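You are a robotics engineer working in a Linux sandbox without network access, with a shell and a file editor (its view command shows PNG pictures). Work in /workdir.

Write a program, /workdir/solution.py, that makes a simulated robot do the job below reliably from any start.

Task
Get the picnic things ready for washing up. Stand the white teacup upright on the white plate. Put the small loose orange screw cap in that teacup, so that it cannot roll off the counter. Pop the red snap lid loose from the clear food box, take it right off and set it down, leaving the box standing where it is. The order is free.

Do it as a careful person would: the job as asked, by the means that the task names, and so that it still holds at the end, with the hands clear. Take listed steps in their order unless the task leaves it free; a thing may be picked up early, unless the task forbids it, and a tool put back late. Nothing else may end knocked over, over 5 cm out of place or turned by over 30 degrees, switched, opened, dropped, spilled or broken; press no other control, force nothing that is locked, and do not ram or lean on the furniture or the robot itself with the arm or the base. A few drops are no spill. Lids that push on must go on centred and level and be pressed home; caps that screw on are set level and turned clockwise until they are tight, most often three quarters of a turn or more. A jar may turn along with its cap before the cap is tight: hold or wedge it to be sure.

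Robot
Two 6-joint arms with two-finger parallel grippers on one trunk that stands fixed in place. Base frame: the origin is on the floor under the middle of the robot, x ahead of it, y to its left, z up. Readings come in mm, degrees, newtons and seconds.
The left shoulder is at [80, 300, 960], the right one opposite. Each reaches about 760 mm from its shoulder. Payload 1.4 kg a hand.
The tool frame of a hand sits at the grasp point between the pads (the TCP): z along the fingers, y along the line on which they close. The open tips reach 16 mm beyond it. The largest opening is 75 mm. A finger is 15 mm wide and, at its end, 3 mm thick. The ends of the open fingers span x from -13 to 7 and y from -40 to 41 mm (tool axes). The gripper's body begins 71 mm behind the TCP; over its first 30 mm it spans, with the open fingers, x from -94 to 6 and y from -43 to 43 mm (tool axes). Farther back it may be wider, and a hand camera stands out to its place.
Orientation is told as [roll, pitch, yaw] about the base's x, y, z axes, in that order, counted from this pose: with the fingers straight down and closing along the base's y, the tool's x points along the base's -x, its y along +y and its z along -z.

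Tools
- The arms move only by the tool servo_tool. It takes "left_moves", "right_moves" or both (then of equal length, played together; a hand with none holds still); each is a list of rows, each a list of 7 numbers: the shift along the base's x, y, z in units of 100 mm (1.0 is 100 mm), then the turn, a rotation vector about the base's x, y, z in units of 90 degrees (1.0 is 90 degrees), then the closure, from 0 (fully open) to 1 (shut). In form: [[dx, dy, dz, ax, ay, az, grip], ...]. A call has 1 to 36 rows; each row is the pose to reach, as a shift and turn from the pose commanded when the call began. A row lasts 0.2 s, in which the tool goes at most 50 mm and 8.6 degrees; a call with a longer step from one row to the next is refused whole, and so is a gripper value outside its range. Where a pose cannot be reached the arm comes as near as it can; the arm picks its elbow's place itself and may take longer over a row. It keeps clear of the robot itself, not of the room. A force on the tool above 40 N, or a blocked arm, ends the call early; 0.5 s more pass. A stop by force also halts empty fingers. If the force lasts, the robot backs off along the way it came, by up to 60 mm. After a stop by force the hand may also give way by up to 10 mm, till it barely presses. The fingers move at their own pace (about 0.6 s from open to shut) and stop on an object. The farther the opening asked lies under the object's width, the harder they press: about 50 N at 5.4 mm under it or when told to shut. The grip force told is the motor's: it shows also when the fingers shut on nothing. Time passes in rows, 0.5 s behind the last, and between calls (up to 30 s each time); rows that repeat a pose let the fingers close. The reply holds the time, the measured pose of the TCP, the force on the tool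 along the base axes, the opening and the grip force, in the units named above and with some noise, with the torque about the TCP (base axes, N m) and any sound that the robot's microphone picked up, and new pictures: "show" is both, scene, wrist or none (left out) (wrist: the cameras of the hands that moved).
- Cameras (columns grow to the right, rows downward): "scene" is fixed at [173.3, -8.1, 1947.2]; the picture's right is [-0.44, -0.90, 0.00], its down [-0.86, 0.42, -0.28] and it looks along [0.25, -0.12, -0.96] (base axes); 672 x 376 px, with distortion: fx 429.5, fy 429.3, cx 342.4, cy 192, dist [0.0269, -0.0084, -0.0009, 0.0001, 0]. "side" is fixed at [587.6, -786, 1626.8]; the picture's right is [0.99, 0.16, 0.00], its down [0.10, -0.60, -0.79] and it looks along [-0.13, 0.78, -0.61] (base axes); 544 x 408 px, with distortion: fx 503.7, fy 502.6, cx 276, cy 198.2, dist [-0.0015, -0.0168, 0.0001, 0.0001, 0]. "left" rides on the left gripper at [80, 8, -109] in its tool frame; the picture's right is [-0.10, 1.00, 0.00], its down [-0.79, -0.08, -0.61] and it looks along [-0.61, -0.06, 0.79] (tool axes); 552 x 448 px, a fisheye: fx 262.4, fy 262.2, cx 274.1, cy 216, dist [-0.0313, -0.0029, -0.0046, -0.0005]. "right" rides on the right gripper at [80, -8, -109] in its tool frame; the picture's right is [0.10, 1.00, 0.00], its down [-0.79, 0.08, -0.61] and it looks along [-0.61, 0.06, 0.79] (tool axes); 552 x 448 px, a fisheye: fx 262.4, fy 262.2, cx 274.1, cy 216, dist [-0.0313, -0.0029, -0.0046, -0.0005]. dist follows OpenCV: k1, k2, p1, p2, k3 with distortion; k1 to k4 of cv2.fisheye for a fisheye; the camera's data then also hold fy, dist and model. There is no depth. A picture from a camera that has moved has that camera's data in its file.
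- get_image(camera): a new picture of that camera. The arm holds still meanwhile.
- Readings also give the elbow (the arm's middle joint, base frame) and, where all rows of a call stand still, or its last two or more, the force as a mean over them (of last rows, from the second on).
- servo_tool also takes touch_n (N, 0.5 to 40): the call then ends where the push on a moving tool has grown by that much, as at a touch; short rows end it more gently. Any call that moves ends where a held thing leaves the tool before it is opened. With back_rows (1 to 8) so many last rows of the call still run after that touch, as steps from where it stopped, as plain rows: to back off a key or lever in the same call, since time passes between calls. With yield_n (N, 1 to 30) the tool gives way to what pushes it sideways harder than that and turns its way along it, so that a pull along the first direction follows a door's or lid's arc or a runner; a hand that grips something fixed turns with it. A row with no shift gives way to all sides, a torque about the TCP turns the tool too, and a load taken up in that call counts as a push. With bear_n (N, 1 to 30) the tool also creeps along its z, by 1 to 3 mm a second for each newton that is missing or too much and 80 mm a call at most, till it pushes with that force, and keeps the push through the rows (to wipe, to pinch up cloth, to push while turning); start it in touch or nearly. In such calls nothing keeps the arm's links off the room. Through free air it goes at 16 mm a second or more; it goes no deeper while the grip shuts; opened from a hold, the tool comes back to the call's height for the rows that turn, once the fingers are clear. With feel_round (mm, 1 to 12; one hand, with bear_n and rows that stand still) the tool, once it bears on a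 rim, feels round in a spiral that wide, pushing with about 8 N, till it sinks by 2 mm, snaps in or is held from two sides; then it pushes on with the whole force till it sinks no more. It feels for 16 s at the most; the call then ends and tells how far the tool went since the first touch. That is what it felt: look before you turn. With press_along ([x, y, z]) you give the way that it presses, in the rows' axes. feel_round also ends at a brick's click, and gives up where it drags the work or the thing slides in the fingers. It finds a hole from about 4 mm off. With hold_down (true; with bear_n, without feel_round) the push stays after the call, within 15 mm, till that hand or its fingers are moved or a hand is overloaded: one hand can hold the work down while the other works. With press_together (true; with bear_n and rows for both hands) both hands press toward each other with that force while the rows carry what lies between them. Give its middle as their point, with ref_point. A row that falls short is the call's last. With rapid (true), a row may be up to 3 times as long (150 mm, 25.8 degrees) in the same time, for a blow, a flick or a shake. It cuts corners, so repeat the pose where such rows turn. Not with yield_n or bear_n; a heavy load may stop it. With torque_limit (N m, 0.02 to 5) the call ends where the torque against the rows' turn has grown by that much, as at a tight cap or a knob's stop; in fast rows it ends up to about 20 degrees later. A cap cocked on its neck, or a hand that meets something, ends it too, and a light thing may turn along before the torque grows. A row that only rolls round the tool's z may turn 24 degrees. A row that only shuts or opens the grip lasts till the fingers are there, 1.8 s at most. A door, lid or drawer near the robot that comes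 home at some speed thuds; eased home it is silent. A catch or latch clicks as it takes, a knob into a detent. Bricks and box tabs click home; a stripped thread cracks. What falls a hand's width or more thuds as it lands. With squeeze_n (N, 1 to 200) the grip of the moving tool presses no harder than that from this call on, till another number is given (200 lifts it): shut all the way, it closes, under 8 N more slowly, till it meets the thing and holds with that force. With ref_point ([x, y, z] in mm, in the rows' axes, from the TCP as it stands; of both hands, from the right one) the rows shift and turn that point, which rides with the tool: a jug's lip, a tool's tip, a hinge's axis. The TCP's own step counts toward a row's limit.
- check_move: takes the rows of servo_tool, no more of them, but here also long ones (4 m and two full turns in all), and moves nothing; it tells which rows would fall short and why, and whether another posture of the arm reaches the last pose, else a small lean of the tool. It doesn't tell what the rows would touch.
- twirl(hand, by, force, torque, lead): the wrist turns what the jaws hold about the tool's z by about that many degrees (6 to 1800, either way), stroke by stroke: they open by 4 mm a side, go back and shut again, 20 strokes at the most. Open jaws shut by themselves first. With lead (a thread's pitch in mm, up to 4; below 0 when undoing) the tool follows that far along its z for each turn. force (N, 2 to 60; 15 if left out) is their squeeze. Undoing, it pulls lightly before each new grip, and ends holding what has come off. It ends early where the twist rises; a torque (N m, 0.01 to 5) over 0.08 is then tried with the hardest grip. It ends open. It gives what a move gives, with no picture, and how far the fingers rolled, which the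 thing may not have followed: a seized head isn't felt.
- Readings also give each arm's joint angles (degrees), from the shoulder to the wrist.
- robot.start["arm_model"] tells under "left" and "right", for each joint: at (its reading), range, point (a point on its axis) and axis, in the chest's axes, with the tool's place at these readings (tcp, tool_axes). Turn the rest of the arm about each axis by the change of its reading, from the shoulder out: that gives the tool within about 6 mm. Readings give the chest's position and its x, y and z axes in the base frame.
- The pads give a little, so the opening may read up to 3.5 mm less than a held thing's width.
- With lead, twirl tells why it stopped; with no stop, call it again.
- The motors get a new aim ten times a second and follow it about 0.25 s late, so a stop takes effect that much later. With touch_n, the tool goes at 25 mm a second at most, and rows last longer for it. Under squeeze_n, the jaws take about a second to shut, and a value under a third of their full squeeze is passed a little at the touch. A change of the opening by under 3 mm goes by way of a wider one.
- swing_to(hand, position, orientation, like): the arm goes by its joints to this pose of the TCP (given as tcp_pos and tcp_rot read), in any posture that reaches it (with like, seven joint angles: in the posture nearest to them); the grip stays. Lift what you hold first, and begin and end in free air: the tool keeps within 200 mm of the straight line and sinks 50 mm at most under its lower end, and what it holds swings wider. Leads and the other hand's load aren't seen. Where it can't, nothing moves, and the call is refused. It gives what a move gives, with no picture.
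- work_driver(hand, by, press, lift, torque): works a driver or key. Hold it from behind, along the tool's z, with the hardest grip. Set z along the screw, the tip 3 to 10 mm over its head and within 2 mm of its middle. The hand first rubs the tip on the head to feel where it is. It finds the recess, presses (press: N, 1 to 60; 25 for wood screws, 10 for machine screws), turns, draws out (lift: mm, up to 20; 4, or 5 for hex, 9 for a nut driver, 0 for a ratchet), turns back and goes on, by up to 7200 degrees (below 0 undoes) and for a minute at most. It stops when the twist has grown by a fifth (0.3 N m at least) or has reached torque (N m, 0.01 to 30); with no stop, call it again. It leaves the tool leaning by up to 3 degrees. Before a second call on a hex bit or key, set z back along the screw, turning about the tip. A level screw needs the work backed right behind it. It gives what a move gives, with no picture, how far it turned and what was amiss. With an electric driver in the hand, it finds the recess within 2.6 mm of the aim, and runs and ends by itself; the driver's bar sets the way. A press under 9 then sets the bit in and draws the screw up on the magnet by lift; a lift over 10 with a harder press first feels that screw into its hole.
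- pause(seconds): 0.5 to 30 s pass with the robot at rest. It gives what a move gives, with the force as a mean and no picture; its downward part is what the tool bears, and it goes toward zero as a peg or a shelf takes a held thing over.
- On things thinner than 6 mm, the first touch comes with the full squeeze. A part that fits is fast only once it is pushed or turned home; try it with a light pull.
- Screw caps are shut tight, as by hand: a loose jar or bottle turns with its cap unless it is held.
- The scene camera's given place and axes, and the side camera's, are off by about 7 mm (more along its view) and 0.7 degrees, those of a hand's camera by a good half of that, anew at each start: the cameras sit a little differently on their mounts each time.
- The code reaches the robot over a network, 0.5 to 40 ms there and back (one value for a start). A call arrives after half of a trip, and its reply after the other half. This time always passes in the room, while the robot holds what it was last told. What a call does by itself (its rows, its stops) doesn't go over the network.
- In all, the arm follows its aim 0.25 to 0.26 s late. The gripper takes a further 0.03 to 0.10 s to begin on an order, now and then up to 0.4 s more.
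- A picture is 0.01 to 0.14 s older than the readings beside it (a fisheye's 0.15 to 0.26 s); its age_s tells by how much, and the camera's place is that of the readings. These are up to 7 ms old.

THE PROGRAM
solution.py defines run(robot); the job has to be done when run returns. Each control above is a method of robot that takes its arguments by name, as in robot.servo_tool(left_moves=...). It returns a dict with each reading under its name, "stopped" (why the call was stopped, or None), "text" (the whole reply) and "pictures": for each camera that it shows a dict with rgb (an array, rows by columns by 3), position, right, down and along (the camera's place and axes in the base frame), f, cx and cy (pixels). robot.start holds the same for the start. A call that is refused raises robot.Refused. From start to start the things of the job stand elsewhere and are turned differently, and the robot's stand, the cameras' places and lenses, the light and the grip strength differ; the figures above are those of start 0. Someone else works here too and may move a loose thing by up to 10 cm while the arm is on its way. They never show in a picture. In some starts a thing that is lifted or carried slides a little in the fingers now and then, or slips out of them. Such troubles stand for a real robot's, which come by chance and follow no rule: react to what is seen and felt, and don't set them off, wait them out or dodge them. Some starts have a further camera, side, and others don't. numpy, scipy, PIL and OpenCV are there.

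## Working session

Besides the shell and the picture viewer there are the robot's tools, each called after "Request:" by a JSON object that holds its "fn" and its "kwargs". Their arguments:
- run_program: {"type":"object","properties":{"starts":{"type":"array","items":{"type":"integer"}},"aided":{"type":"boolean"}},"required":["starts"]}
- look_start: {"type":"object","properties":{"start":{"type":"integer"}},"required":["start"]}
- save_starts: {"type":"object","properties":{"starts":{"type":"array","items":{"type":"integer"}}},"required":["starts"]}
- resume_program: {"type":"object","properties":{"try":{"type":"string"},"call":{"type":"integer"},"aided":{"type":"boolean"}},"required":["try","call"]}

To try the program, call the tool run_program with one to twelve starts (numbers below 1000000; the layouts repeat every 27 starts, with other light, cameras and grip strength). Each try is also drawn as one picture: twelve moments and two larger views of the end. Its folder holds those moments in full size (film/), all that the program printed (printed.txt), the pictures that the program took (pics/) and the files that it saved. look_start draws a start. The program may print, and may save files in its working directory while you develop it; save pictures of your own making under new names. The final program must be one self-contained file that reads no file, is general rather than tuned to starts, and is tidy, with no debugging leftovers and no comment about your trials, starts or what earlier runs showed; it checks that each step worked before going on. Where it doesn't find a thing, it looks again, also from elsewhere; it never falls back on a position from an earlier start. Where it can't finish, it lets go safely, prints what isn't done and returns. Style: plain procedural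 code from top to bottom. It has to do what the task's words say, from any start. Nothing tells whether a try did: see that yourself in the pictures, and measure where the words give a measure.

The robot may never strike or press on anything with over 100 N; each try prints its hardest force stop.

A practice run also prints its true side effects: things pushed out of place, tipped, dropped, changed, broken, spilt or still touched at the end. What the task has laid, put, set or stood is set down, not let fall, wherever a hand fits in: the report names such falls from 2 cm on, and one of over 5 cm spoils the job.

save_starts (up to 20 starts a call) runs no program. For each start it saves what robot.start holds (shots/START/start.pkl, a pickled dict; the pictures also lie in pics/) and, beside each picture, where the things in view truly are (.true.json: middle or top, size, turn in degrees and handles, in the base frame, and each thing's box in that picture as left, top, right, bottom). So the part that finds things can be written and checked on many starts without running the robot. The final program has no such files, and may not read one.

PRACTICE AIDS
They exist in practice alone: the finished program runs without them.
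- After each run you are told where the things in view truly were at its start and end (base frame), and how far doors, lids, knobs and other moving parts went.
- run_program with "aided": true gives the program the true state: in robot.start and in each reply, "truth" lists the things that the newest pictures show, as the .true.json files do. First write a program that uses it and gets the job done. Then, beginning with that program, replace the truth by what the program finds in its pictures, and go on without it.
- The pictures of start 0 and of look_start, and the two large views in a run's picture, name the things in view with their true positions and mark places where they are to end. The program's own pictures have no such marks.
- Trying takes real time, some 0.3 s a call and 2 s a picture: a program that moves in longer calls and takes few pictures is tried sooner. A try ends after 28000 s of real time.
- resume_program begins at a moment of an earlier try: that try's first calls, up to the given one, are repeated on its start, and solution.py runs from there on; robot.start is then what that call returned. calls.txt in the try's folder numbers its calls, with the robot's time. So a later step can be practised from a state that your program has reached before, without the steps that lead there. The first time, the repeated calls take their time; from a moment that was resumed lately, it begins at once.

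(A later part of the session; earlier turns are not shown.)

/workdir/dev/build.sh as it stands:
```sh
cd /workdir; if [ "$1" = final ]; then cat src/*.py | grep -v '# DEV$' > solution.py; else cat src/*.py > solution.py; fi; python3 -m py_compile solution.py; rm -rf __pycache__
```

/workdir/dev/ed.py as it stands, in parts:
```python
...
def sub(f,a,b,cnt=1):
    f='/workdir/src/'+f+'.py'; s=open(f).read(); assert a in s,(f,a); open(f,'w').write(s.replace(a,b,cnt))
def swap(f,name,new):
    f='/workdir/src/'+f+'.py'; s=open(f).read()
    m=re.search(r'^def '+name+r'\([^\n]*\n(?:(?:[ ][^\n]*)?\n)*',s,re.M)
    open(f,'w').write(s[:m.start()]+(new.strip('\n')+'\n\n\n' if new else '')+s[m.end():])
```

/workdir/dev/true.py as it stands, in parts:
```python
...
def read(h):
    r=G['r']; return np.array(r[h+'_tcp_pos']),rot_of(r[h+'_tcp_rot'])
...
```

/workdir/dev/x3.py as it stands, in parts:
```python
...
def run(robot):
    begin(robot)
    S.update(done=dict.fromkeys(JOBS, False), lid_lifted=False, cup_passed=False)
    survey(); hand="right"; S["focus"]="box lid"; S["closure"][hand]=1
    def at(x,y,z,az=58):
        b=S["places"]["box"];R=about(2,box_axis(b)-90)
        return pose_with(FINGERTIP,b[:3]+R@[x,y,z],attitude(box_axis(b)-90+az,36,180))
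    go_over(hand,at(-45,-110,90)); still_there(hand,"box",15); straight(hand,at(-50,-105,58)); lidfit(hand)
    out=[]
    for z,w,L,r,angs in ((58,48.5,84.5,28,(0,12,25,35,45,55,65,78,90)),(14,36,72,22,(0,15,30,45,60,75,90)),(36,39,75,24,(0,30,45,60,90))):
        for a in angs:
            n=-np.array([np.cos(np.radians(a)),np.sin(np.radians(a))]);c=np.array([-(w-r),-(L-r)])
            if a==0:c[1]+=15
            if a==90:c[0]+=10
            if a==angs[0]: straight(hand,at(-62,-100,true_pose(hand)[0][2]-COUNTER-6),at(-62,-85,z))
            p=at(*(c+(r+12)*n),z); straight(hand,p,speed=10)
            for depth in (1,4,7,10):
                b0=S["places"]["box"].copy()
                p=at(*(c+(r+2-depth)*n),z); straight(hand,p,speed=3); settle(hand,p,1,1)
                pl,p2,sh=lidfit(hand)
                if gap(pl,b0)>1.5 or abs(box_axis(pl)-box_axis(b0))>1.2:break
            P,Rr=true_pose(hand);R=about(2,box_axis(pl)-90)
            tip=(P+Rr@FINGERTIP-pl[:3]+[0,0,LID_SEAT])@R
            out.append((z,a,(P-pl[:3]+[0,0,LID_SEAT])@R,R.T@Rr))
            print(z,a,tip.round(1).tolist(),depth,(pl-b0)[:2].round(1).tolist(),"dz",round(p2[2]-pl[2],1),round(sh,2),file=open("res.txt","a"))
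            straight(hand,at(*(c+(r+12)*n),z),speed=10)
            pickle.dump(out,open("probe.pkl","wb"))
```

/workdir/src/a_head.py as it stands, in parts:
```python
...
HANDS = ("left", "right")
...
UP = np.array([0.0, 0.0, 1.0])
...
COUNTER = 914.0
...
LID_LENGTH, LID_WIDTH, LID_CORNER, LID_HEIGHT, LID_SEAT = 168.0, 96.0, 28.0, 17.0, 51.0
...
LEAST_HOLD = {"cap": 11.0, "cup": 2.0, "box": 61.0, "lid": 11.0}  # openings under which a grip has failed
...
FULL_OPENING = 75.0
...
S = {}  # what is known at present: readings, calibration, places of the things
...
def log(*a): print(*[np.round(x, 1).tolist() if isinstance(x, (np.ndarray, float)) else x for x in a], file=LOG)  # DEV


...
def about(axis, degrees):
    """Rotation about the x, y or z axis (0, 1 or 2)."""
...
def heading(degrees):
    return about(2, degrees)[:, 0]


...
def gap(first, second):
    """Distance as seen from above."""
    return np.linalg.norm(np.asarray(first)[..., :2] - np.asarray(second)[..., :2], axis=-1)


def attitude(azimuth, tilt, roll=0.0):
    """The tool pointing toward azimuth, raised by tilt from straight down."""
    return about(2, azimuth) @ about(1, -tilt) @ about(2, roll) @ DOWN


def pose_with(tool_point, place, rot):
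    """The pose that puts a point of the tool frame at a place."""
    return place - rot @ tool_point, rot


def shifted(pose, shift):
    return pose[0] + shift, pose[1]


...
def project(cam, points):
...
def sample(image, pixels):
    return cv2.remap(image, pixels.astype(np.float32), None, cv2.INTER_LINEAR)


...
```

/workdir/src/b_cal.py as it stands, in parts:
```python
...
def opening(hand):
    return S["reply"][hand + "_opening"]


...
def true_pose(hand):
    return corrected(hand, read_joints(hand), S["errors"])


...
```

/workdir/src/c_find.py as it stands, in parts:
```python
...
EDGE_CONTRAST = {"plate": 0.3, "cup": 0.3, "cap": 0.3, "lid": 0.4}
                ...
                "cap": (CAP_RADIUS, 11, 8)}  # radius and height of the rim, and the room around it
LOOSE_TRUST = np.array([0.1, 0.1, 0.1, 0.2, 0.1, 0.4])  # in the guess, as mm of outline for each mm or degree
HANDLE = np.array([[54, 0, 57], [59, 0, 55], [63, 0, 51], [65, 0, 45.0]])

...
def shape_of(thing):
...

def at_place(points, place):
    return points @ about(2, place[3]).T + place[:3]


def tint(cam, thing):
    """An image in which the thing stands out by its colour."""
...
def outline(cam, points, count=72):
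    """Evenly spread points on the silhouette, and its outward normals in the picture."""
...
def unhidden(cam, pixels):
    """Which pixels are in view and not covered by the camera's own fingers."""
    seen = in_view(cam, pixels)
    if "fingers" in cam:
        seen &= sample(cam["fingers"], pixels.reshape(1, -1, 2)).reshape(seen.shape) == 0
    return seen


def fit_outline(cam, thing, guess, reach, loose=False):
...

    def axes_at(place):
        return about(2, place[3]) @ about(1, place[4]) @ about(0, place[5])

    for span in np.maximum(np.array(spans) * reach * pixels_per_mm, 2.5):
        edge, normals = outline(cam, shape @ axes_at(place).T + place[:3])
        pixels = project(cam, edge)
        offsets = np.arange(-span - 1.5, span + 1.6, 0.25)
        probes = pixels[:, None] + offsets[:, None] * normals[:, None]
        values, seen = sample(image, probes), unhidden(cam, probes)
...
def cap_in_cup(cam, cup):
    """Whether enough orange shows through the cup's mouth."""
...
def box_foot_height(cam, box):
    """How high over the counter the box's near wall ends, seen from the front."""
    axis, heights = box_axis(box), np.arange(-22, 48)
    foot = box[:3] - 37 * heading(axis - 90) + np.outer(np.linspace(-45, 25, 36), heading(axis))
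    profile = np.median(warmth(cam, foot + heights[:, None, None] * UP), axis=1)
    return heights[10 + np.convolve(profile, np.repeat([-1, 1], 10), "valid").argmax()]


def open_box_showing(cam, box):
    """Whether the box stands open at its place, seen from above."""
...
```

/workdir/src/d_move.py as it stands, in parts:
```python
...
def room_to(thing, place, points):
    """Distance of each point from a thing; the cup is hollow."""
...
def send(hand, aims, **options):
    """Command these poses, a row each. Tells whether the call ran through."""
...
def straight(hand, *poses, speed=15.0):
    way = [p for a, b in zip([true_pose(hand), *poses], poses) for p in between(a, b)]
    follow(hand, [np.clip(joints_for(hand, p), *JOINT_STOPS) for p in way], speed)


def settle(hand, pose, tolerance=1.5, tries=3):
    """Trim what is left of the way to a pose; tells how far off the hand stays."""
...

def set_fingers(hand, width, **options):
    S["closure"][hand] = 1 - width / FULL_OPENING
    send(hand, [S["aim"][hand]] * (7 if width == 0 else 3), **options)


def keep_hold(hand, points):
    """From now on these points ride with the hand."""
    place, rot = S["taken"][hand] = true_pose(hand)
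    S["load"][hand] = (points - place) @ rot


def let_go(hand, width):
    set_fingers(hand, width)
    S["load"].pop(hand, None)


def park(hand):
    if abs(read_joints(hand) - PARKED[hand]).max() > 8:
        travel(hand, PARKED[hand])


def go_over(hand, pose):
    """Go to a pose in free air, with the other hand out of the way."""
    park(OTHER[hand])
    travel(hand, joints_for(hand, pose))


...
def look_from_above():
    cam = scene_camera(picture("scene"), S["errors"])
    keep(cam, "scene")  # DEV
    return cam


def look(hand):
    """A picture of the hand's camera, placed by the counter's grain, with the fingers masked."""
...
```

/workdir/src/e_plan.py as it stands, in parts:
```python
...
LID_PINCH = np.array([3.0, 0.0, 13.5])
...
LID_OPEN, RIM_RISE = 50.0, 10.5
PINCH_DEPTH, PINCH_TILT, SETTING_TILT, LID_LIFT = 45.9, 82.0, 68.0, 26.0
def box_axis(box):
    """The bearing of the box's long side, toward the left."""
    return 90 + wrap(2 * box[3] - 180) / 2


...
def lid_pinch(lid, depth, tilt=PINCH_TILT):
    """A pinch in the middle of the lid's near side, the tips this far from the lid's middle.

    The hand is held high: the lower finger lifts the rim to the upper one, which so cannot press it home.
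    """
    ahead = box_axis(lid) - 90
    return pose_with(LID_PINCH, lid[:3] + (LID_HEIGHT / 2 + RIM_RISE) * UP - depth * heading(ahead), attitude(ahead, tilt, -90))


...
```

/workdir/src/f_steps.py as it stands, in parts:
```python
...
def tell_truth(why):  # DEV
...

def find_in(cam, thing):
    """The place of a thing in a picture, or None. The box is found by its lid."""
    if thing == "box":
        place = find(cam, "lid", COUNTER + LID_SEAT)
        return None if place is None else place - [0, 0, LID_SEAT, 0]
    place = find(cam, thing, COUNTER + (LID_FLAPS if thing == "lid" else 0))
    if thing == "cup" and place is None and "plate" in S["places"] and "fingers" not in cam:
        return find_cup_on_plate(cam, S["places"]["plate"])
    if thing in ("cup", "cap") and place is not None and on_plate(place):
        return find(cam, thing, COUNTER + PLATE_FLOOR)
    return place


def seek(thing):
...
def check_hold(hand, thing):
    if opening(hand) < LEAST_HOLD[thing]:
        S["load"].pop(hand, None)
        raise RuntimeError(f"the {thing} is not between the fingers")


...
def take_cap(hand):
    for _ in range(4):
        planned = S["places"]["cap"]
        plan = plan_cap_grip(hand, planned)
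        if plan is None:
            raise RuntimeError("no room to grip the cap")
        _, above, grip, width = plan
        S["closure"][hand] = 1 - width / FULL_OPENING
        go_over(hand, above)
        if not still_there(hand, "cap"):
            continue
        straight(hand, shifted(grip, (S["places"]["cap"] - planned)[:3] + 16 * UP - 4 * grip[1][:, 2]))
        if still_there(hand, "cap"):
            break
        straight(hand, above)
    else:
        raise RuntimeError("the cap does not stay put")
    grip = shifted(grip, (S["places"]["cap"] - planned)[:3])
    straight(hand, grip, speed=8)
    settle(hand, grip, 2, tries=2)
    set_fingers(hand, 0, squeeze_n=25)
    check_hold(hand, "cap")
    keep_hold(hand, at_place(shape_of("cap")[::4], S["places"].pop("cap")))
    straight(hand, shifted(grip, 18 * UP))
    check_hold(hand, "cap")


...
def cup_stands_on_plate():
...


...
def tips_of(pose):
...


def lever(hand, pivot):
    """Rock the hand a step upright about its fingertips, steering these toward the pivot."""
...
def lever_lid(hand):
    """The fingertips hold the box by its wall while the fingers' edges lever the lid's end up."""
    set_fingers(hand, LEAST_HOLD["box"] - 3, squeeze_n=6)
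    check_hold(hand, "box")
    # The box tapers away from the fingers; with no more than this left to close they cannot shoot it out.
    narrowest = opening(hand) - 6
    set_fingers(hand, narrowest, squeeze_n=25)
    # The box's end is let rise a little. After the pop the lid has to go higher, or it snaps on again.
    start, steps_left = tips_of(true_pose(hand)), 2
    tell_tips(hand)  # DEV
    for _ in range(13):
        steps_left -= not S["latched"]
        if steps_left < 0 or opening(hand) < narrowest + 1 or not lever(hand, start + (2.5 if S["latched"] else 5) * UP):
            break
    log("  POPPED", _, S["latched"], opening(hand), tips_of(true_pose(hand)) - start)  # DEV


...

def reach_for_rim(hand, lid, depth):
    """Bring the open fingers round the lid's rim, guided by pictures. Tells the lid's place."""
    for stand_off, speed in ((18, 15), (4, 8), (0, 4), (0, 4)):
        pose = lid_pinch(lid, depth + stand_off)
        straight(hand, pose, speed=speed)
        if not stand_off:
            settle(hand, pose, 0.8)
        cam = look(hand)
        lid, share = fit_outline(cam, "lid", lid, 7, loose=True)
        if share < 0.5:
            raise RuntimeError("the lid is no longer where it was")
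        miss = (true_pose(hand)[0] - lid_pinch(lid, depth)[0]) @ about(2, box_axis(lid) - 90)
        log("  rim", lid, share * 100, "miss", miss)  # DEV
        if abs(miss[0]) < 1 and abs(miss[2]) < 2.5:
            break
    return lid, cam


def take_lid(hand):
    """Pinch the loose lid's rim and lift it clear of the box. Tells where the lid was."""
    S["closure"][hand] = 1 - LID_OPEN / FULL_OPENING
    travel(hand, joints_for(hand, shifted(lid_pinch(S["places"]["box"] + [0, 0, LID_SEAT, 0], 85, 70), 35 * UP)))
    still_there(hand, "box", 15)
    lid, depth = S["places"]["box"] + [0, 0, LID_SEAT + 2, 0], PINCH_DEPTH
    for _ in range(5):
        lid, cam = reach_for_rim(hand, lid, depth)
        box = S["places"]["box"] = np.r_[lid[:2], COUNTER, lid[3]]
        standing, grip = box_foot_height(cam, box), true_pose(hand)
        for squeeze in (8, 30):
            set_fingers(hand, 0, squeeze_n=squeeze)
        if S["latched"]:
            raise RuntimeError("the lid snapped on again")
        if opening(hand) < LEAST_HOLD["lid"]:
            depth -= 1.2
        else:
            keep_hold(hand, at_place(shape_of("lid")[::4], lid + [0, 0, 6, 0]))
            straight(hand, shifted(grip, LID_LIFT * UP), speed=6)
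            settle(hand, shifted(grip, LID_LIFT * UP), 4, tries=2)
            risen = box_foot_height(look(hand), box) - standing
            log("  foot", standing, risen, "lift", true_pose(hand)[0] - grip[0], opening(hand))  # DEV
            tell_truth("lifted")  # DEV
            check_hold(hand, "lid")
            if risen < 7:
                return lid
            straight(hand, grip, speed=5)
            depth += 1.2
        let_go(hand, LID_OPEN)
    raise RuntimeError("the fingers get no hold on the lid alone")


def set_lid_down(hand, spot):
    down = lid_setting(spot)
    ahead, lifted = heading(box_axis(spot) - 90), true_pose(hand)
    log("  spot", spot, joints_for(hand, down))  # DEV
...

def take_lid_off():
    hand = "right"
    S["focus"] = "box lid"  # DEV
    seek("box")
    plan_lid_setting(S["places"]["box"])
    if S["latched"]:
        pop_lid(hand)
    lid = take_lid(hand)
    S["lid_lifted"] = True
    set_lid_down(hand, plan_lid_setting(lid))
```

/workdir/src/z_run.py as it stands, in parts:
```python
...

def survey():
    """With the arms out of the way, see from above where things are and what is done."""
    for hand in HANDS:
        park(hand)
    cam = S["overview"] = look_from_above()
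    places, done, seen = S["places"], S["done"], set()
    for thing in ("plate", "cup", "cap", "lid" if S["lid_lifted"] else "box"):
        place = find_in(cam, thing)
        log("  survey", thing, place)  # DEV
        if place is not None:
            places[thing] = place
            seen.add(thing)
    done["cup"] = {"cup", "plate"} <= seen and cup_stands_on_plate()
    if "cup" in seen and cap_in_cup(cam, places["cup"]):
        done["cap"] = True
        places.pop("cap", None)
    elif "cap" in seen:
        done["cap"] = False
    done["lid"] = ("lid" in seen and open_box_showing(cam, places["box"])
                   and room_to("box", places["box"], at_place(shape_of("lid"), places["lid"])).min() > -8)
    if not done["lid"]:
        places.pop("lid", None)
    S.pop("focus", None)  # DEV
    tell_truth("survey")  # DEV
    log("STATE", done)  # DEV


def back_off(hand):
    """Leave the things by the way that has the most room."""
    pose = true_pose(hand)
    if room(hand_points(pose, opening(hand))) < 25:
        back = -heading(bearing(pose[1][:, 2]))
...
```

```bash
cd /workdir; cat dev/ed.py dev/ev.sh dev/lg.sh dev/t_lid.py dev/lib.py dev/view.py; ls runs | tail -20
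```

```text
import re
def sub(f,a,b,cnt=1):
    f='/workdir/src/'+f+'.py'; s=open(f).read(); assert a in s,(f,a); open(f,'w').write(s.replace(a,b,cnt))
def swap(f,name,new):
    f='/workdir/src/'+f+'.py'; s=open(f).read()
    m=re.search(r'^def '+name+r'\([^\n]*\n(?:(?:[ ][^\n]*)?\n)*',s,re.M)
    open(f,'w').write(s[:m.start()]+(new.strip('\n')+'\n\n\n' if new else '')+s[m.end():])
# key events of the last run of each start
cd /workdir; for s in "$@"; do R=$(ls -d runs/*_start$s|tail -1); echo "== $R"; grep -v "^Trouble" $R/printed.txt | tail -6; grep "^CAP\|^CUP\|^POP\|^PASS\|TROUBLE\|REFOUND\|heard\|stopped\|out of reach\|POPPED\|RESYNC\|foot\|orange\|cup on plate\|survey .* None" $R/log.txt | grep -v "survey cap None" | sed 's/\.0\([],  ]\)/\1/g; s/ F \[[^]]*\]//; s/stopped in row[^|]*stopped in row/stopped in row/; s/^ *//' | cut -c1-140 | tr '\n' ';'; echo; done
cd /workdir; R=$(ls -d runs/*_start$1|tail -1); echo $R; cat $R/printed.txt | tail -8; grep -v "${2:-^    try\|^    guess\|picture\|settled\|  look }" $R/log.txt | sed 's/scene \[.*//; s/\.0\([],  ]\)/\1/g; s/stopped in row[^|]*stopped in row/stopped in row/' | cut -c1-${3:-200}
exec(open('/workdir/dev/view.py').read().split("if __name__")[0])
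import re
log=lambda *a:None
def lidtruth(d):
    for t in d['truth']:
        if t['name']=='lid' and t['centre'][0]<800: return t
def cases(pats):
    for pat in pats:
      for run in sorted(glob.glob('/workdir/runs/'+pat)):
        L=open(run+'/log.txt').read().split('\n'); off=None; popped=False; n=None; k=0
        for i,l in enumerate(L):
            m=re.match(r'\s+picture (\d+)',l)
            if m: n=int(m[1])
            if l.startswith('  check box') and not popped:
                d=load(run,n); t=lidtruth(d); p=np.array(eval(re.search(r'\[.*?\]',l)[0])); off=np.r_[p[:2]-t['centre'][:2],0,wrap(2*(p[3]-t['yaw']))/2]
            if 'POPPED' in l and 'False' in l: popped=True
            if l.startswith('POP') : popped=False
            if popped and (l.startswith('  check box') or l.startswith('  rim')):
                d=load(run,n); t=lidtruth(d)
                if t: yield run.split('/')[-1],n,d,np.r_[t['centre'][:2],t['centre'][2]-8,t['yaw']+180]+off,t
            if l.startswith('  foot') or 'TROUBLE' in l: popped=False
if __name__=='__main__':
  rng=np.random.default_rng(0)
  for run,n,d,want,t in cases(sys.argv[1:]):
    out=[]
    for loose in (False,True):
        g=want+[rng.normal()*2,rng.normal()*2,0,rng.normal()];g[2]=967
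        p,sh=fit_outline(d['cam'],'lid',g,10,loose)
        e=p-want;e[3]=wrap(2*e[3])/2
        out.append(f"{np.round(e,1).tolist()} {sh:.2f}")
    print(run,n,'z',t['centre'][2],'t',t['tilt'],*out,S['tilt'].round(1))
import os,glob,json,time,sys
os.chdir('/tmp')
for f in sorted(glob.glob('/workdir/src/*.py')):exec(compile(open(f).read(),f,'exec'))
np.set_printoptions(suppress=True,linewidth=200,precision=2)
LOG=sys.stdout
def shot(s): return pickle.load(open(f'/workdir/shots/{s}/start.pkl','rb'))
def truths(s):
    T={}
    for f in glob.glob(f'/workdir/shots/{s}/pics/*.true.json'):
        for t in json.load(open(f))['things']:
            if t['name']!='lid' or t['centre'][0]<800:T[t['name']]=t
    T.setdefault('lid',dict(centre=[580,-150,973],yaw=-90));return T
# view.py start(or run prefix) numbers cols scale
exec(open('/workdir/dev/lib.py').read())
def rundir(a): return sorted(glob.glob(f'/workdir/runs/*_start{a}'))[-1] if '_' not in a else glob.glob(f'/workdir/runs/{a}')[0]
def load(run,n): return pickle.load(open(glob.glob(f'{run}/v{int(n):03d}_*.pkl')[0],'rb'))
def draw(d,sc=1,marks=True):
    c=d['cam'];im=cv2.resize(c['rgb'][:,:,::-1],None,fx=sc,fy=sc,interpolation=cv2.INTER_CUBIC)
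    for th,p in d['places'].items() if marks else ():
        if th=='box':th,p='lid',p+[0,0,LID_SEAT,0]
        if (p[:3]-c['position'])@axes(c)[2]<5:continue
        for u in project(c,outline(c,at_place(shape_of(th),p))[0]):cv2.circle(im,tuple(((u+.5)*sc).astype(int)),1,(0,255,0),-1)
    if 'fingers' in c:
        if marks:cv2.drawContours(im,cv2.findContours(cv2.resize(c['fingers'],None,fx=sc,fy=sc),0,1)[0],-1,(255,128,0),1)
        im=im[::-1,::-1].copy()
    else:
        u,v=(project(c,np.array([560,0,930.]))*sc).astype(int);im=np.pad(im,((600,600),(600,600),(0,0)));H,W=int(448*sc),int(552*sc)
        im=cv2.resize(im[600+v-H//3:600+v+H//3,600+u-W//3:600+u+W//3],(W,H),interpolation=cv2.INTER_CUBIC)
    return im
def sheet(ims,cols):
    while len(ims)%cols:ims.append(ims[0]*0)
    ims=[cv2.resize(i,ims[0].shape[1::-1]) for i in ims]
    cv2.imwrite('/workdir/dev/a.png',np.vstack([np.hstack(ims[i:i+cols]) for i in range(0,len(ims),cols)]))
if __name__=='__main__':
    ims=[]
    for spec in sys.argv[1].split('+'):
        a,ns=spec.split(':')
        for n in ns.split(','):
            im=draw(load(rundir(a),n),float(sys.argv[3]) if len(sys.argv)>3 else 1,len(sys.argv)<5);cv2.putText(im,f'{a}:{n}',(3,14),0,.5,(0,255,255),1);ims.append(im)
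    sheet(ims,int(sys.argv[2]))
037_start6
038_start16
038_start6
039_start16
039_start6
040_start7
041_start6
041_start7
042_start6
042_start7
043_start16
043_start7
044_start16
045_start16
046_start13
046_start16
046_start22
046_start25
046_start6
046_start9
```

```bash
cd /workdir; cp -r src dev/src_bak4; sed -n '/^POP/,$p' runs/046_start25/log.txt | grep -v "^    try\|^    guess\|settled\|  look " | sed 's/scene \[.*//; s/\.0\([],  ]\)/\1/g' | cut -c1-200 | head -70; python3 dev/view.py "046*_start25:18,19,20,21" 2 1
```

```text
POP
      r t 108 [553, -351.4, 953.1] open 74.8 F [-7.7, 4, -0.9]  
      r t 109.3 [557, -334.3, 941] open 74.8 F [7.3, -3.6, 0.8]  
    picture 18 right
      r t 111.1 [563.1, -320.2, 943.6] open 74.8 F [5.3, -3.1, 0.3]  
      r t 112.1 [563.1, -320.6, 946.1] open 74.8 F [-6.6, 3.6, -2.6]  
      r t 113.1 [564.2, -321.9, 945.8] open 74.8 F [6.7, -2.4, 0.5]  
      r t 114.8 [565.1, -313.7, 944.2] open 74.8 F [0.4, -0.4, -1.1]  
      r t 115.7 [565.3, -313.4, 944.2] open 74.8 F [1.8, -1.6, -0.2]  
      r t 117.7 [564.8, -313, 945.7] open 69.4 F [-3.5, 1.6, 0.6]  
      r t 119 [564.8, -312.9, 945.8] open 68.7 F [-2.9, -0.3, 0]  
  TIPS [-8.4, -50.1, 27.1] open 68.7 box [578, -248, 945] -91 1
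      r t 119.9 [565.2, -311.8, 946.8] open 68.6 F [-1.7, 0.5, -2.1]  
      r t 120.8 [565.3, -311.6, 950.2] open 68.6 F [-4, 0.9, -1.9]  
      r t 121.7 [565.7, -311, 952] open 68.6 F [-2.7, 0.4, -1.4]  
      r t 122.7 [566.2, -310.8, 953.3] open 68.6 F [-2.5, 0.7, -1.2]  heard: pop
      r t 124.1 [566.4, -310.9, 953.6] open 68.3 F [-3, 1, -2.5]  
      r t 125 [566.5, -310.3, 957.2] open 68.3 F [-5.1, 1.3, -1]  
  POPPED 6 False 68.3 [1.3, 1.6, 9]
      r t 126.5 [566.5, -310.7, 957.6] open 75.2 F [-0.8, 0.4, 0]  
      r t 130.6 [543.4, -366.2, 1001.1] open 75.2 F [-0.2, 0.8, -2.5]  
    picture 19 right
  check box [580.8, -241.9, 965, 91.8] off [2.3, 7.9, 0, 1.6] share 71
  TRUE check box [580, -243, 944] -91 0 lid [580, -243, 978] -91 4
   travel right lift 8 spare 3 to [0.4, -10.6, 140.2, -20.1, 91, -89.5]
      r t 135.8 [481.2, -248.3, 1026] open 49.3 F [-1.8, -1.7, -1.2]  
      r t 136.7 [482.1, -248.5, 1021.8] open 49.3 F [-1.9, -1.4, 0.7]  
    picture 20 right
  check box [591.7, -239.5, 965, 94.7] off [10.9, 2.4, 0, 2.8] share 77
  TRUE check box [580, -243, 944] -91 0 lid [580, -243, 978] -91 4
      r t 138.9 [514.2, -248.3, 987.7] open 49.3 F [-0.1, 0.8, 2.2]  
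    picture 21 right
  rim [617.2, -237, 964.6, 105.2] 77.8 miss [-43, 20.6, 3.2]
      r t 141.9 [556.1, -255.9, 987.2] open 49.3 F [-2.4, 0.9, 0.6]  
    picture 22 right
  rim [632.8, -231.2, 966.4, 113.6] 81.9 miss [-20.7, 11.2, -0.1]
      r t 145 [575.4, -253.3, 987.5] open 49.4 F [-5.1, 2.1, 0.9]  
      r t 145.9 [576.5, -253.4, 987.8] open 49.7 F [-5.1, 1.9, 1.6]  
      r t 146.8 [581.1, -257.8, 987.4] open 49.7 F [-5.3, 0.5, 1.3]  
      r t 147.7 [580.8, -258, 987.3] open 49.7 F [-0.1, 0.8, 2.2]  
    picture 23 right
  rim [661.4, -254, 967.9, 110.1] 86.1 miss [-17.2, 28.1, -1.3]
      r t 151.6 [603.2, -270, 993] open 49.7 F [-6.9, 2, 1]  
      r t 152.7 [606.1, -274.7, 990.9] open 49.7 F [-2.7, 1.2, 3]  
      r t 153.6 [606.8, -279, 986.4] open 49.7 F [-2.5, 0.8, 2.6]  
      r t 154.7 [607.1, -278.8, 986.9] open 49.7 F [-3.8, 1, -1.9]  
    picture 24 right
  rim [686.3, -273.1, 967.6, 106.1] 86.1 miss [-18.8, 19.4, -2]
      r t 159.3 [609, -281.2, 987.6] open 16.7 F [-2.8, 0.6, -0.9]  
      r t 161.3 [609.2, -281.1, 988] open 16.2 F [-1.3, 0.5, -0.9]  
      r t 163.4 [608.3, -283.5, 996.4] open 16.1 F [0.6, 1.3, -3.7]  
      r t 164.5 [607.3, -281.5, 1009.6] open 16.1 F [0.6, -0.2, -3]  
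    picture 25 right
  foot -12 17 lift [0.4, -3.2, 22.9] 16.1
  TRUE lifted box [651, -275, 957] -97 27 lid [663, -273, 1001] -93 8
      r t 168.1 [607.4, -279.5, 995.1] open 16.1 F [-0.5, 0.1, 1.1]  
      r t 169.4 [607.7, -278.9, 1003.3] open 49.8 F [-1, 0.2, 1.7]  
      r t 171 [608.6, -285.5, 1003] open 49.8 F [-4.3, 2.3, 3.4]  
    picture 26 right
  rim [714.9, -262.3, 967.2, 106.8] 78.3 miss [-47.4, 12.8, 16.3]
      r t 174.8 [653.6, -287.6, 1012.1] open 49.9 F [-8.4, -0.5, 3.3]  
    picture 27 right
TROUBLE the lid is no longer where it was
      r t 178.2 [656.1, -287.7, 1073.9] open 50.4 F [-0.3, 0.1, -2.4]  
   travel right lift 0 spare 2.9 to [-42, 2, 91, 82, 90, 0]
      r t 182.8 [250.5, -468.8, 1026.7] open 50.4 F [2.6, -1.6, 0.2]  
      r t 183.7 [249.1, -468.7, 1028.9] open 50.4 F [1.3, -1.1, 0.5]  
    picture 28 scene
  survey plate [522, -0.3, 914, 0]
  cup on plate 21.651796 [0, -4, 9]
```

View /workdir/dev/a.png

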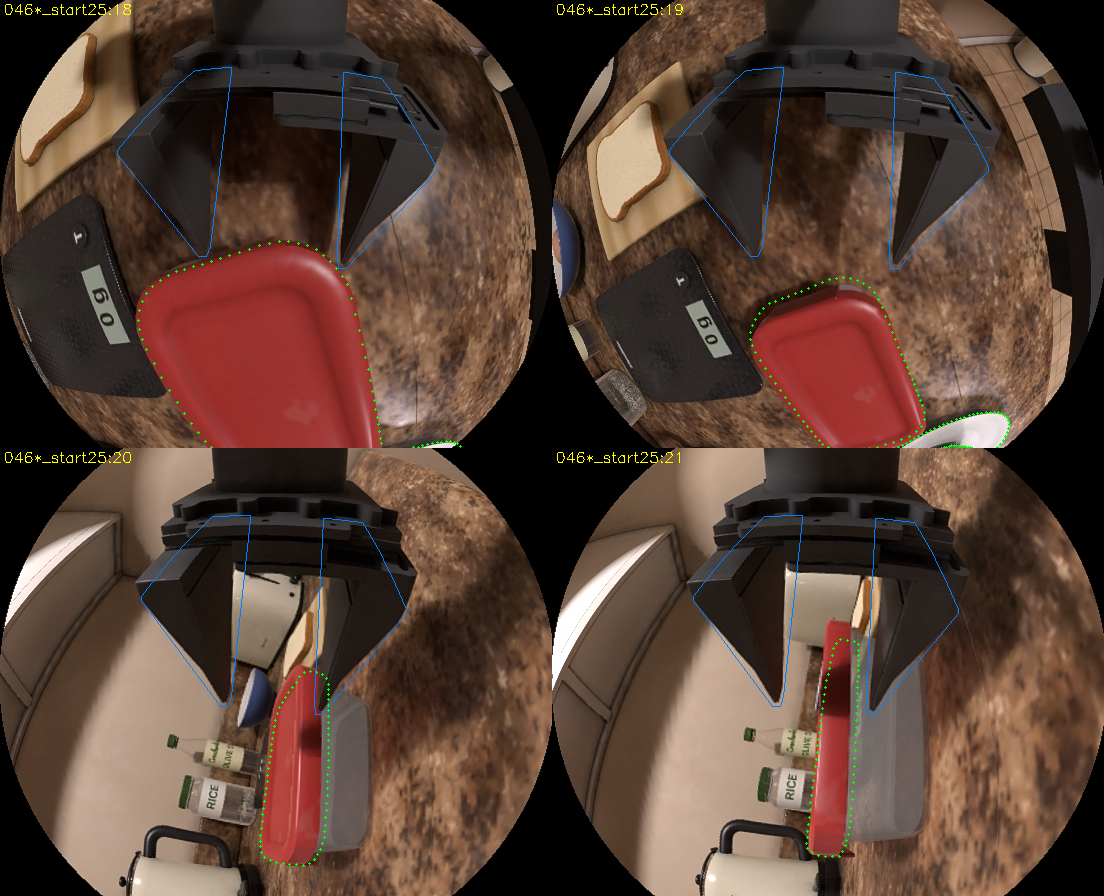

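```bash
cd /workdir; cat > /tmp/e.py <<'EOF'
exec(open('dev/ed.py').read())
sub('c_find','''LOOSE_TRUST = np.array([0.1, 0.1, 0.1, 0.2, 0.1, 0.4])  # in the guess, as mm of outline for each mm or degree
''','''# How firmly a fit keeps to its guess of x, y, z, yaw and two tilts, as mm of outline for each mm or degree.
STANDING = np.array([0, 0, np.inf, 0, np.inf, np.inf])
RAISED = np.array([0, 0, 0, 0, np.inf, np.inf])
ASKEW = np.array([0.1, 0.1, 0.1, 0.2, 0.1, 0.4])
''')
sub('c_find','''def at_place(points, place):
    return points @ about(2, place[3]).T + place[:3]
''','''def axes_at(place):
    """A place may have two tilts after its yaw."""
    return about(2, place[3]) @ about(1, place[4]) @ about(0, place[5]) if len(place) > 4 else about(2, place[3])


def at_place(points, place):
    return points @ axes_at(place).T + place[:3]
''')
swap('c_find','fit_outline','''
def fit_outline(cam, thing, guess, reach, firmness=STANDING):
    """The place that fits best within reach of the guess, and the share of the outline seen there."""
    image, shape, place = tint(cam, thing), shape_of(thing), np.array(guess, float)
    pixels_per_mm = cam["f"] / np.linalg.norm(place[:3] - cam["position"])
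    free = (np.isfinite(firmness) & ((np.arange(6) != 3) | (thing == "lid")))[:len(place)]
    firmness = np.where(free, firmness[:len(place)], 0) * pixels_per_mm
    spans = [1, 1, 0.6, 0.3, 0.15, 0.15] if free[2] else [1, 0.6, 0.3, 0.15]
    for span in np.maximum(np.array(spans) * reach * pixels_per_mm, 2.5):
        edge, normals = outline(cam, at_place(shape, place))
        pixels = project(cam, edge)
        offsets = np.arange(-span - 1.5, span + 1.6, 0.25)
        probes = pixels[:, None] + offsets[:, None] * normals[:, None]
        values, seen = sample(image, probes), unhidden(cam, probes)
        drop = (values[:, :-12] - values[:, 12:]) * (seen[:, :-12] & seen[:, 12:])
        sharp = (values[:, 3:-9] - values[:, 9:-3]) * (drop > EDGE_CONTRAST[thing])
        offset = offsets[6:-6][(sharp * (1 - 0.4 * (offsets[6:-6] / span)**2)).argmax(1)]
        found = sharp.max(1) > 0
        if found.sum() < 12:
            return np.array(guess, float), 0.0
        local = (edge - place[:3]) @ axes_at(place)

        def misses(change):
            tried = place + change * free
            moved = project(cam, at_place(local, tried)) - pixels
            return np.r_[((moved * normals).sum(1) - offset)[found], 0.05 * change + firmness * (tried - guess)]

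        fit = least_squares(misses, np.zeros(len(place)), loss="cauchy", f_scale=max(0.8, span / 3))
        place = place + fit.x * free
        agree = np.abs(fit.fun[:found.sum()]) < 1 + (1 + 0.012 * np.ptp(shape[:, 0])) * pixels_per_mm
        share = agree.sum() / max(unhidden(cam, pixels).sum(), len(pixels) / 2)
    return place, share
''')
sub('e_plan','''    ahead = box_axis(lid) - 90
    return pose_with(LID_PINCH, lid[:3] + (LID_HEIGHT / 2 + RIM_RISE) * UP - depth * heading(ahead), attitude(ahead, tilt, -90))
''','''    ahead, across = box_axis(lid) - 90, axes_at(lid)[:, 1]
    height = LID_HEIGHT / 2 + RIM_RISE - np.sign(across[0]) * across[2] * LID_WIDTH / 2
    return pose_with(LID_PINCH, lid[:3] + height * UP - depth * heading(ahead), attitude(ahead, tilt, -90))
''')
swap('f_steps','still_there','''
def box_under(lid):
    return np.r_[lid[:2], COUNTER, lid[3]]


def still_there(hand, thing, reach=10):
    """Look at a thing from near by, and note its place. Tells whether it was where expected."""
    cam, before = look(hand), S["places"][thing]
    if thing == "box":
        seated = np.r_[before + [0, 0, LID_SEAT, 0], 0, 0]
        S["riding"], share = fit_outline(cam, "lid", seated, reach, STANDING if S["latched"] else ASKEW)
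        place = box_under(S["riding"])
        log("  riding", S["riding"])  # DEV
    else:
        place, share = fit_outline(cam, thing, before, reach)
    log("  check", thing, place, "off", (place - before), "share", round(share * 100))  # DEV
    tell_truth("check")  # DEV
    if share > 0.42 and gap(place, before) < reach:
        S["places"][thing] = place
        return True
    place = find_in(cam, thing)
    if place is None:
        place = find_in(look_from_above(), thing)
    log("  REFOUND", thing, place)  # DEV
    if place is None or gap(place, before) > 160:
        raise RuntimeError(f"the {thing} is no longer where it was")
    S["places"][thing] = place
    return thing != "box" and gap(place, before) < reach / 2
''')
sub('f_steps','''        return None if place is None else place - [0, 0, LID_SEAT, 0]''','''        return None if place is None else box_under(place)''')
sub('f_steps','''def box_under(lid):
    return np.r_[lid[:2], COUNTER, lid[3]]


''','')
sub('f_steps','''def find_in(cam, thing):''','''def box_under(lid):
    return np.r_[lid[:2], COUNTER, lid[3]]


def find_in(cam, thing):''')
swap('f_steps','reach_for_rim','''
def face_lid(hand):
    """See from the front how the loose lid rides on the box: level, or askew with one end on the rim."""
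    S["closure"][hand] = 1 - LID_OPEN / FULL_OPENING
    for _ in range(4):
        go_over(hand, shifted(lid_pinch(S["places"]["box"] + [0, 0, LID_SEAT, 0], 85, 70), 35 * UP))
        if still_there(hand, "box", 15):
            return S["riding"] if abs(S["riding"][4:]).max() > 1.6 else S["riding"][:4]
    raise RuntimeError("the box does not stay put")


def reach_for_rim(hand, lid, depth):
    """Bring the open fingers round the lid's rim, guided by pictures. Tells the lid's place."""
    first = lid
    for stand_off, speed in ((18, 15), (4, 8), (0, 4), (0, 4)):
        pose = lid_pinch(lid, depth + stand_off)
        straight(hand, pose, speed=speed)
        if not stand_off:
            settle(hand, pose, 0.8)
        cam = look(hand)
        lid, share = fit_outline(cam, "lid", lid, 7, ASKEW if len(lid) > 4 else RAISED)
        miss = (true_pose(hand)[0] - lid_pinch(lid, depth)[0]) @ about(2, box_axis(lid) - 90)
        log("  rim", lid, share * 100, "miss", miss)  # DEV
        if share < 0.5 or gap(lid, first) > 9 or abs(lid[3] - first[3]) > 6:
            raise RuntimeError("the lid is no longer where it was")
        if abs(miss[0]) < 1 and abs(miss[2]) < 2.5:
            break
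    return lid, cam
''')
swap('f_steps','take_lid','''
def take_lid(hand):
    """Pinch the loose lid's rim and lift it clear of the box. Tells where the lid was."""
    lid, depth, box_lifts = face_lid(hand), PINCH_DEPTH, 0
    for _ in range(5):
        lid, cam = reach_for_rim(hand, lid, depth)
        box = S["places"]["box"] = box_under(lid)
        standing, grip = box_foot_height(cam, box), true_pose(hand)
        for squeeze in (8, 30):
            set_fingers(hand, 0, squeeze_n=squeeze)
        if S["latched"]:
            raise RuntimeError("the lid snapped on again")
        if opening(hand) < LEAST_HOLD["lid"]:
            depth -= 1.2
        else:
            keep_hold(hand, at_place(shape_of("lid")[::4], lid) + 6 * UP)
            straight(hand, shifted(grip, LID_LIFT * UP), speed=6)
            settle(hand, shifted(grip, LID_LIFT * UP), 4, tries=2)
            risen = box_foot_height(look(hand), box) - standing
            log("  foot", standing, risen, "lift", true_pose(hand)[0] - grip[0], opening(hand))  # DEV
            tell_truth("lifted")  # DEV
            check_hold(hand, "lid")
            if risen < 7:
                return np.r_[lid[:4]]
            box_lifts += 1
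            if box_lifts == 2:
                S["latched"] = True
                raise RuntimeError("the box comes up with the lid")
            straight(hand, grip, speed=5)
            depth += 1.2
        let_go(hand, LID_OPEN)
        straight(hand, lid_pinch(lid, depth + 22), speed=8)
        lid = face_lid(hand)
    raise RuntimeError("the fingers get no hold on the lid alone")
''')
sub('f_steps','return np.r_[lid[:4]]','return lid[:4]')
sub('f_steps','''    for _ in range(13):
        steps_left -= not S["latched"]
        if steps_left < 0 or opening(hand)''','''    for _ in range(13):
        steps_left -= not S["latched"]
        high = steps_left == 0 and tips_of(true_pose(hand))[2] > start[2] + 5
        if high or steps_left < 0 or opening(hand)''')
swap('d_move','set_fingers','''
def set_fingers(hand, width, **options):
    S["closure"][hand] = 1 - width / FULL_OPENING
    aim = S["aim"][hand]
    if not send(hand, [aim] * (7 if width == 0 else 3), **options) and not S["reply"]["stopped"]:
        S["aim"][hand] = aim[0], S["read"][hand][1]
''')
sub('f_steps','''    hand = "right"
    S["focus"] = "box lid"  # DEV
    seek("box")
''','''    hand = "right"
    S["focus"] = "box lid"  # DEV
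    if S["box_open"]:
        seek("lid")
        if not lid_lies_clear():
            raise RuntimeError("the lid lies against the box")
        S["done"]["lid"] = True
        return
    seek("box")
''')
sub('f_steps','''    S["lid_lifted"] = True
''','''    S["box_open"] = True
''')
sub('f_steps','''def take_lid_off():''','''def lid_lies_clear():
    return room_to("box", S["places"]["box"], at_place(shape_of("lid"), S["places"]["lid"])).min() > -8


def take_lid_off():''')
swap('z_run','survey','''
def survey():
    """With the arms out of the way, see from above where things are and what is done."""
    for hand in HANDS:
        park(hand)
    cam = S["overview"] = look_from_above()
    places, done, seen = S["places"], S["done"], set()
    if not S["latched"]:
        lid = find_in(cam, "box")
        lid_back_on = lid is not None and gap(lid, places["box"]) < 20
        S["box_open"] = not lid_back_on and (S["box_open"] or open_box_showing(cam, places["box"]))
    for thing in ("plate", "cup", "cap", "lid" if S["box_open"] else "box"):
        place = find_in(cam, thing)
        log("  survey", thing, place)  # DEV
        if place is not None:
            places[thing] = place
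            seen.add(thing)
    done["cup"] = {"cup", "plate"} <= seen and cup_stands_on_plate()
    if "cup" in seen and cap_in_cup(cam, places["cup"]):
        done["cap"] = True
        places.pop("cap", None)
    elif "cap" in seen:
        done["cap"] = False
    if "lid" in seen:
        done["lid"] = lid_lies_clear()
    elif not S["box_open"]:
        places.pop("lid", None)
    S.pop("focus", None)  # DEV
    tell_truth("survey")  # DEV
    log("STATE", done)  # DEV
''')
sub('z_run','lid_lifted=False','box_open=False')
EOF
python3 /tmp/e.py; sh dev/build.sh; grep -n "loose\b\|lid_lifted" src/*.py; cat runs/046_start25/calls.txt | sed -n '95,112p' | cut -c1-150; cat dev/x3.py | head -40
```

```text
src/d_move.py:78:    """The lid pops as it comes loose and snaps as it goes on."""
src/f_steps.py:330:    """See from the front how the loose lid rides on the box: level, or askew with one end on the rim."""
src/f_steps.py:359:    """Pinch the loose lid's rim and lift it clear of the box. Tells where the lid was."""
95 161.3 s servo_tool
96 163.4 s servo_tool
97 164.5 s servo_tool
98 164.5 s get_image
99 168.1 s servo_tool
100 169.4 s servo_tool
101 171.0 s servo_tool
102 171.0 s get_image
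103 174.8 s servo_tool
104 174.8 s get_image
105 178.2 s servo_tool
106 182.8 s servo_tool
107 183.7 s servo_tool
108 183.7 s get_image
109 189.1 s servo_tool
110 189.8 s servo_tool
111 189.8 s get_image
112 190.1 s get_image
def keep(cam,name):return cam
def lidfit(hand):
    cam=look(hand); b=S["places"]["box"]
    p,sh=fit_outline(cam,"lid",b+[0,0,LID_SEAT,0],12)
    p2,sh=fit_outline(cam,"lid",p,4,True)
    p[3]=box_axis(p); S["places"]["box"]=p-[0,0,LID_SEAT,0]
    return p,p2,sh
def run(robot):
    begin(robot)
    S.update(done=dict.fromkeys(JOBS, False), lid_lifted=False, cup_passed=False)
    survey(); hand="right"; S["focus"]="box lid"; S["closure"][hand]=1
    def at(x,y,z,az=58):
        b=S["places"]["box"];R=about(2,box_axis(b)-90)
        return pose_with(FINGERTIP,b[:3]+R@[x,y,z],attitude(box_axis(b)-90+az,36,180))
    go_over(hand,at(-45,-110,90)); still_there(hand,"box",15); straight(hand,at(-50,-105,58)); lidfit(hand)
    out=[]
    for z,w,L,r,angs in ((58,48.5,84.5,28,(0,12,25,35,45,55,65,78,90)),(14,36,72,22,(0,15,30,45,60,75,90)),(36,39,75,24,(0,30,45,60,90))):
        for a in angs:
            n=-np.array([np.cos(np.radians(a)),np.sin(np.radians(a))]);c=np.array([-(w-r),-(L-r)])
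            if a==0:c[1]+=15
            if a==90:c[0]+=10
            if a==angs[0]: straight(hand,at(-62,-100,true_pose(hand)[0][2]-COUNTER-6),at(-62,-85,z))
            p=at(*(c+(r+12)*n),z); straight(hand,p,speed=10)
            for depth in (1,4,7,10):
                b0=S["places"]["box"].copy()
                p=at(*(c+(r+2-depth)*n),z); straight(hand,p,speed=3); settle(hand,p,1,1)
                pl,p2,sh=lidfit(hand)
                if gap(pl,b0)>1.5 or abs(box_axis(pl)-box_axis(b0))>1.2:break
            P,Rr=true_pose(hand);R=about(2,box_axis(pl)-90)
            tip=(P+Rr@FINGERTIP-pl[:3]+[0,0,LID_SEAT])@R
            out.append((z,a,(P-pl[:3]+[0,0,LID_SEAT])@R,R.T@Rr))
            print(z,a,tip.round(1).tolist(),depth,(pl-b0)[:2].round(1).tolist(),"dz",round(p2[2]-pl[2],1),round(sh,2),file=open("res.txt","a"))
            straight(hand,at(*(c+(r+12)*n),z),speed=10)
            pickle.dump(out,open("probe.pkl","wb"))
```

```bash
cd /workdir; cat dev/xb.sh; cat > dev/x5.py <<'EOF'
def lever_lid(hand):
    set_fingers(hand, LEAST_HOLD["box"] - 3, squeeze_n=6)
    check_hold(hand, "box")
    narrowest = opening(hand) - 6
    set_fingers(hand, narrowest, squeeze_n=25)
    start, steps_left = tips_of(true_pose(hand)), 5
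    for _ in range(16):
        steps_left -= not S["latched"]
        high = not S["latched"] and tips_of(true_pose(hand))[2] > start[2] + 8.5
        if high or steps_left < 0 or opening(hand) < narrowest + 1 or not lever(hand, start + (2.5 if S["latched"] else 10) * UP):
            break
    log("  POPPED", _, S["latched"], opening(hand), tips_of(true_pose(hand)) - start)  # DEV
JOBS = {"lid": JOBS["lid"]}
MOST_TRIES = 3
EOF
sh dev/xb.sh x5
```

```text
cd /workdir; cat src/*.py dev/$1.py > solution.py; python3 -m py_compile solution.py; rm -rf __pycache__
```

Request:
{"fn": "run_program", "kwargs": {"starts": [25,3,7,2], "aided": true}}

```text
start 25: the program ran to its end; ended at 138 s after 95 calls; force stops 0; side effects: none; picture: runs/047_start25/film.png
truly, at the start (base frame, mm): teacup middle [505.0, 270.0, 945.0], turned 148.0 degrees; side plate middle [522.0, 0.0, 924.0], turned -74.0 degrees; orange bottle cap middle [504.0, -176.0, 922.0], turned -68.0 degrees; food box middle [580.0, -250.0, 944.0], turned -90.0 degrees; blue snack bag middle [482.0, 606.0, 940.0], turned 166.0 degrees; lid middle [580.0, -250.0, 973.0], turned -90.0 degrees; towel drawer middle [629.0, 399.0, 783.0], slid to -0.0 (shut 0.0, open 450.0)
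truly, at the end (base frame, mm): teacup middle [505.0, 270.0, 945.0], turned 148.0 degrees; side plate middle [522.0, 0.0, 924.0], turned -74.0 degrees; orange bottle cap middle [504.0, -176.0, 922.0], turned -68.0 degrees; food box middle [584.0, -247.0, 944.0], turned -91.0 degrees; blue snack bag middle [482.0, 606.0, 940.0], turned 166.0 degrees; lid middle [460.0, -290.0, 927.0], turned -89.0 degrees
truly, parts that move: towel drawer slides from 0 (shut) to 450 (open) mm: -0 at the start, -0 to -0 on the way, -0 at the end; kitchen scale tare button slides from 0 (shut) to 2 (open) mm: -0 at the start, -0 to -0 on the way, -0 at the end; kettle switch turns from 0 (shut) to 14 (open) degrees: 0 at the start, 0 to 0 on the way, 0 at the end; toaster browning dial turns from 0 (shut) to 250 (open) degrees: 100 at the start, 100 to 100 on the way, 100 at the end; toaster cancel button slides from 0 (shut) to 2 (open) mm: -0 at the start, -0 to -0 on the way, -0 at the end; kettle lid turns from 0 (shut) to 82 (open) degrees: -0 at the start, -0 to -0 on the way, -0 at the end

start 3: the program ran to its end; ended at 100 s after 63 calls; force stops 0; side effects: none; picture: runs/047_start3/film.png
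truly, at the start (base frame, mm): teacup middle [607.0, 277.0, 945.0], turned 9.0 degrees; side plate middle [540.0, 109.0, 924.0], turned 91.0 degrees; orange bottle cap middle [496.0, -64.0, 922.0], turned -62.0 degrees; food box middle [580.0, -200.0, 944.0], turned -90.0 degrees; blue snack bag middle [482.0, 656.0, 940.0], turned 166.0 degrees; towel drawer middle [629.0, 449.0, 783.0], slid to -0.0 (shut 0.0, open 450.0); lid middle [580.0, -200.0, 973.0], turned -90.0 degrees
truly, at the end (base frame, mm): teacup middle [607.0, 277.0, 945.0], turned 9.0 degrees; side plate middle [540.0, 109.0, 924.0], turned 91.0 degrees; orange bottle cap middle [496.0, -64.0, 922.0], turned -62.0 degrees; food box middle [583.0, -195.0, 944.0], turned -92.0 degrees; blue snack bag middle [482.0, 656.0, 940.0], turned 166.0 degrees; lid middle [461.0, -188.0, 927.0], turned -92.0 degrees
truly, parts that move: towel drawer slides from 0 (shut) to 450 (open) mm: -0 at the start, -0 to -0 on the way, -0 at the end; kitchen scale tare button slides from 0 (shut) to 2 (open) mm: -0 at the start, -0 to -0 on the way, -0 at the end; kettle switch turns from 0 (shut) to 14 (open) degrees: 0 at the start, 0 to 0 on the way, 0 at the end; toaster cancel button slides from 0 (shut) to 2 (open) mm: -0 at the start, -0 to -0 on the way, -0 at the end; kettle lid turns from 0 (shut) to 82 (open) degrees: -0 at the start, -0 to -0 on the way, -0 at the end

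start 7: the program ran to its end; ended at 106 s after 71 calls; force stops 0; side effects: none; picture: runs/047_start7/film.png
truly, at the start (base frame, mm): teacup middle [520.0, 261.0, 945.0], turned 80.0 degrees; side plate middle [497.0, 22.0, 924.0], turned 67.0 degrees; orange bottle cap middle [458.0, -195.0, 922.0], turned -107.0 degrees; food box middle [580.0, -250.0, 944.0], turned -90.0 degrees; blue snack bag middle [482.0, 606.0, 940.0], turned 166.0 degrees; lid middle [580.0, -250.0, 973.0], turned -90.0 degrees; towel drawer middle [629.0, 399.0, 783.0], slid to -0.0 (shut 0.0, open 450.0)
truly, at the end (base frame, mm): teacup middle [520.0, 261.0, 945.0], turned 80.0 degrees; side plate middle [497.0, 22.0, 924.0], turned 67.0 degrees; orange bottle cap middle [458.0, -195.0, 922.0], turned -107.0 degrees; food box middle [587.0, -243.0, 944.0], turned -88.0 degrees; blue snack bag middle [482.0, 606.0, 940.0], turned 166.0 degrees; lid middle [472.0, -246.0, 927.0], turned -88.0 degrees
truly, parts that move: towel drawer slides from 0 (shut) to 450 (open) mm: -0 at the start, -0 to -0 on the way, -0 at the end; kitchen scale tare button slides from 0 (shut) to 2 (open) mm: -0 at the start, -0 to -0 on the way, -0 at the end; kettle switch turns from 0 (shut) to 14 (open) degrees: 0 at the start, 0 to 0 on the way, 0 at the end; toaster cancel button slides from 0 (shut) to 2 (open) mm: -0 at the start, -0 to -0 on the way, -0 at the end; toaster browning dial turns from 0 (shut) to 250 (open) degrees: 100 at the start, 100 to 100 on the way, 100 at the end; kettle lid turns from 0 (shut) to 82 (open) degrees: -0 at the start, -0 to -0 on the way, -0 at the end

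start 2: the program ran to its end; ended at 82 s after 52 calls; force stops 0; side effects: none; picture: runs/047_start2/film.png
truly, at the start (base frame, mm): teacup middle [500.0, 328.0, 945.0], turned 72.0 degrees; side plate middle [620.0, 90.0, 924.0], turned -90.0 degrees; orange bottle cap middle [479.0, -137.0, 922.0], turned 24.0 degrees; food box middle [580.0, -150.0, 944.0], turned -90.0 degrees; blue snack bag middle [482.0, 706.0, 940.0], turned 166.0 degrees
truly, at the end (base frame, mm): teacup middle [500.0, 328.0, 945.0], turned 72.0 degrees; side plate middle [620.0, 90.0, 924.0], turned -90.0 degrees; orange bottle cap middle [479.0, -137.0, 922.0], turned 24.0 degrees; food box middle [580.0, -147.0, 944.0], turned -89.0 degrees; lid middle [471.0, -256.0, 927.0], turned -88.0 degrees; blue snack bag middle [482.0, 706.0, 940.0], turned 166.0 degrees
truly, parts that move: kitchen scale tare button slides from 0 (shut) to 2 (open) mm: -0 at the start, -0 to -0 on the way, -0 at the end; kettle switch turns from 0 (shut) to 14 (open) degrees: 0 at the start, 0 to 0 on the way, 0 at the end; toaster cancel button slides from 0 (shut) to 2 (open) mm: -0 at the start, -0 to -0 on the way, -0 at the end; toaster browning dial turns from 0 (shut) to 250 (open) degrees: 100 at the start, 100 to 100 on the way, 100 at the end; kettle lid turns from 0 (shut) to 82 (open) degrees: -0 at the start, -0 to -0 on the way, -0 at the end
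```

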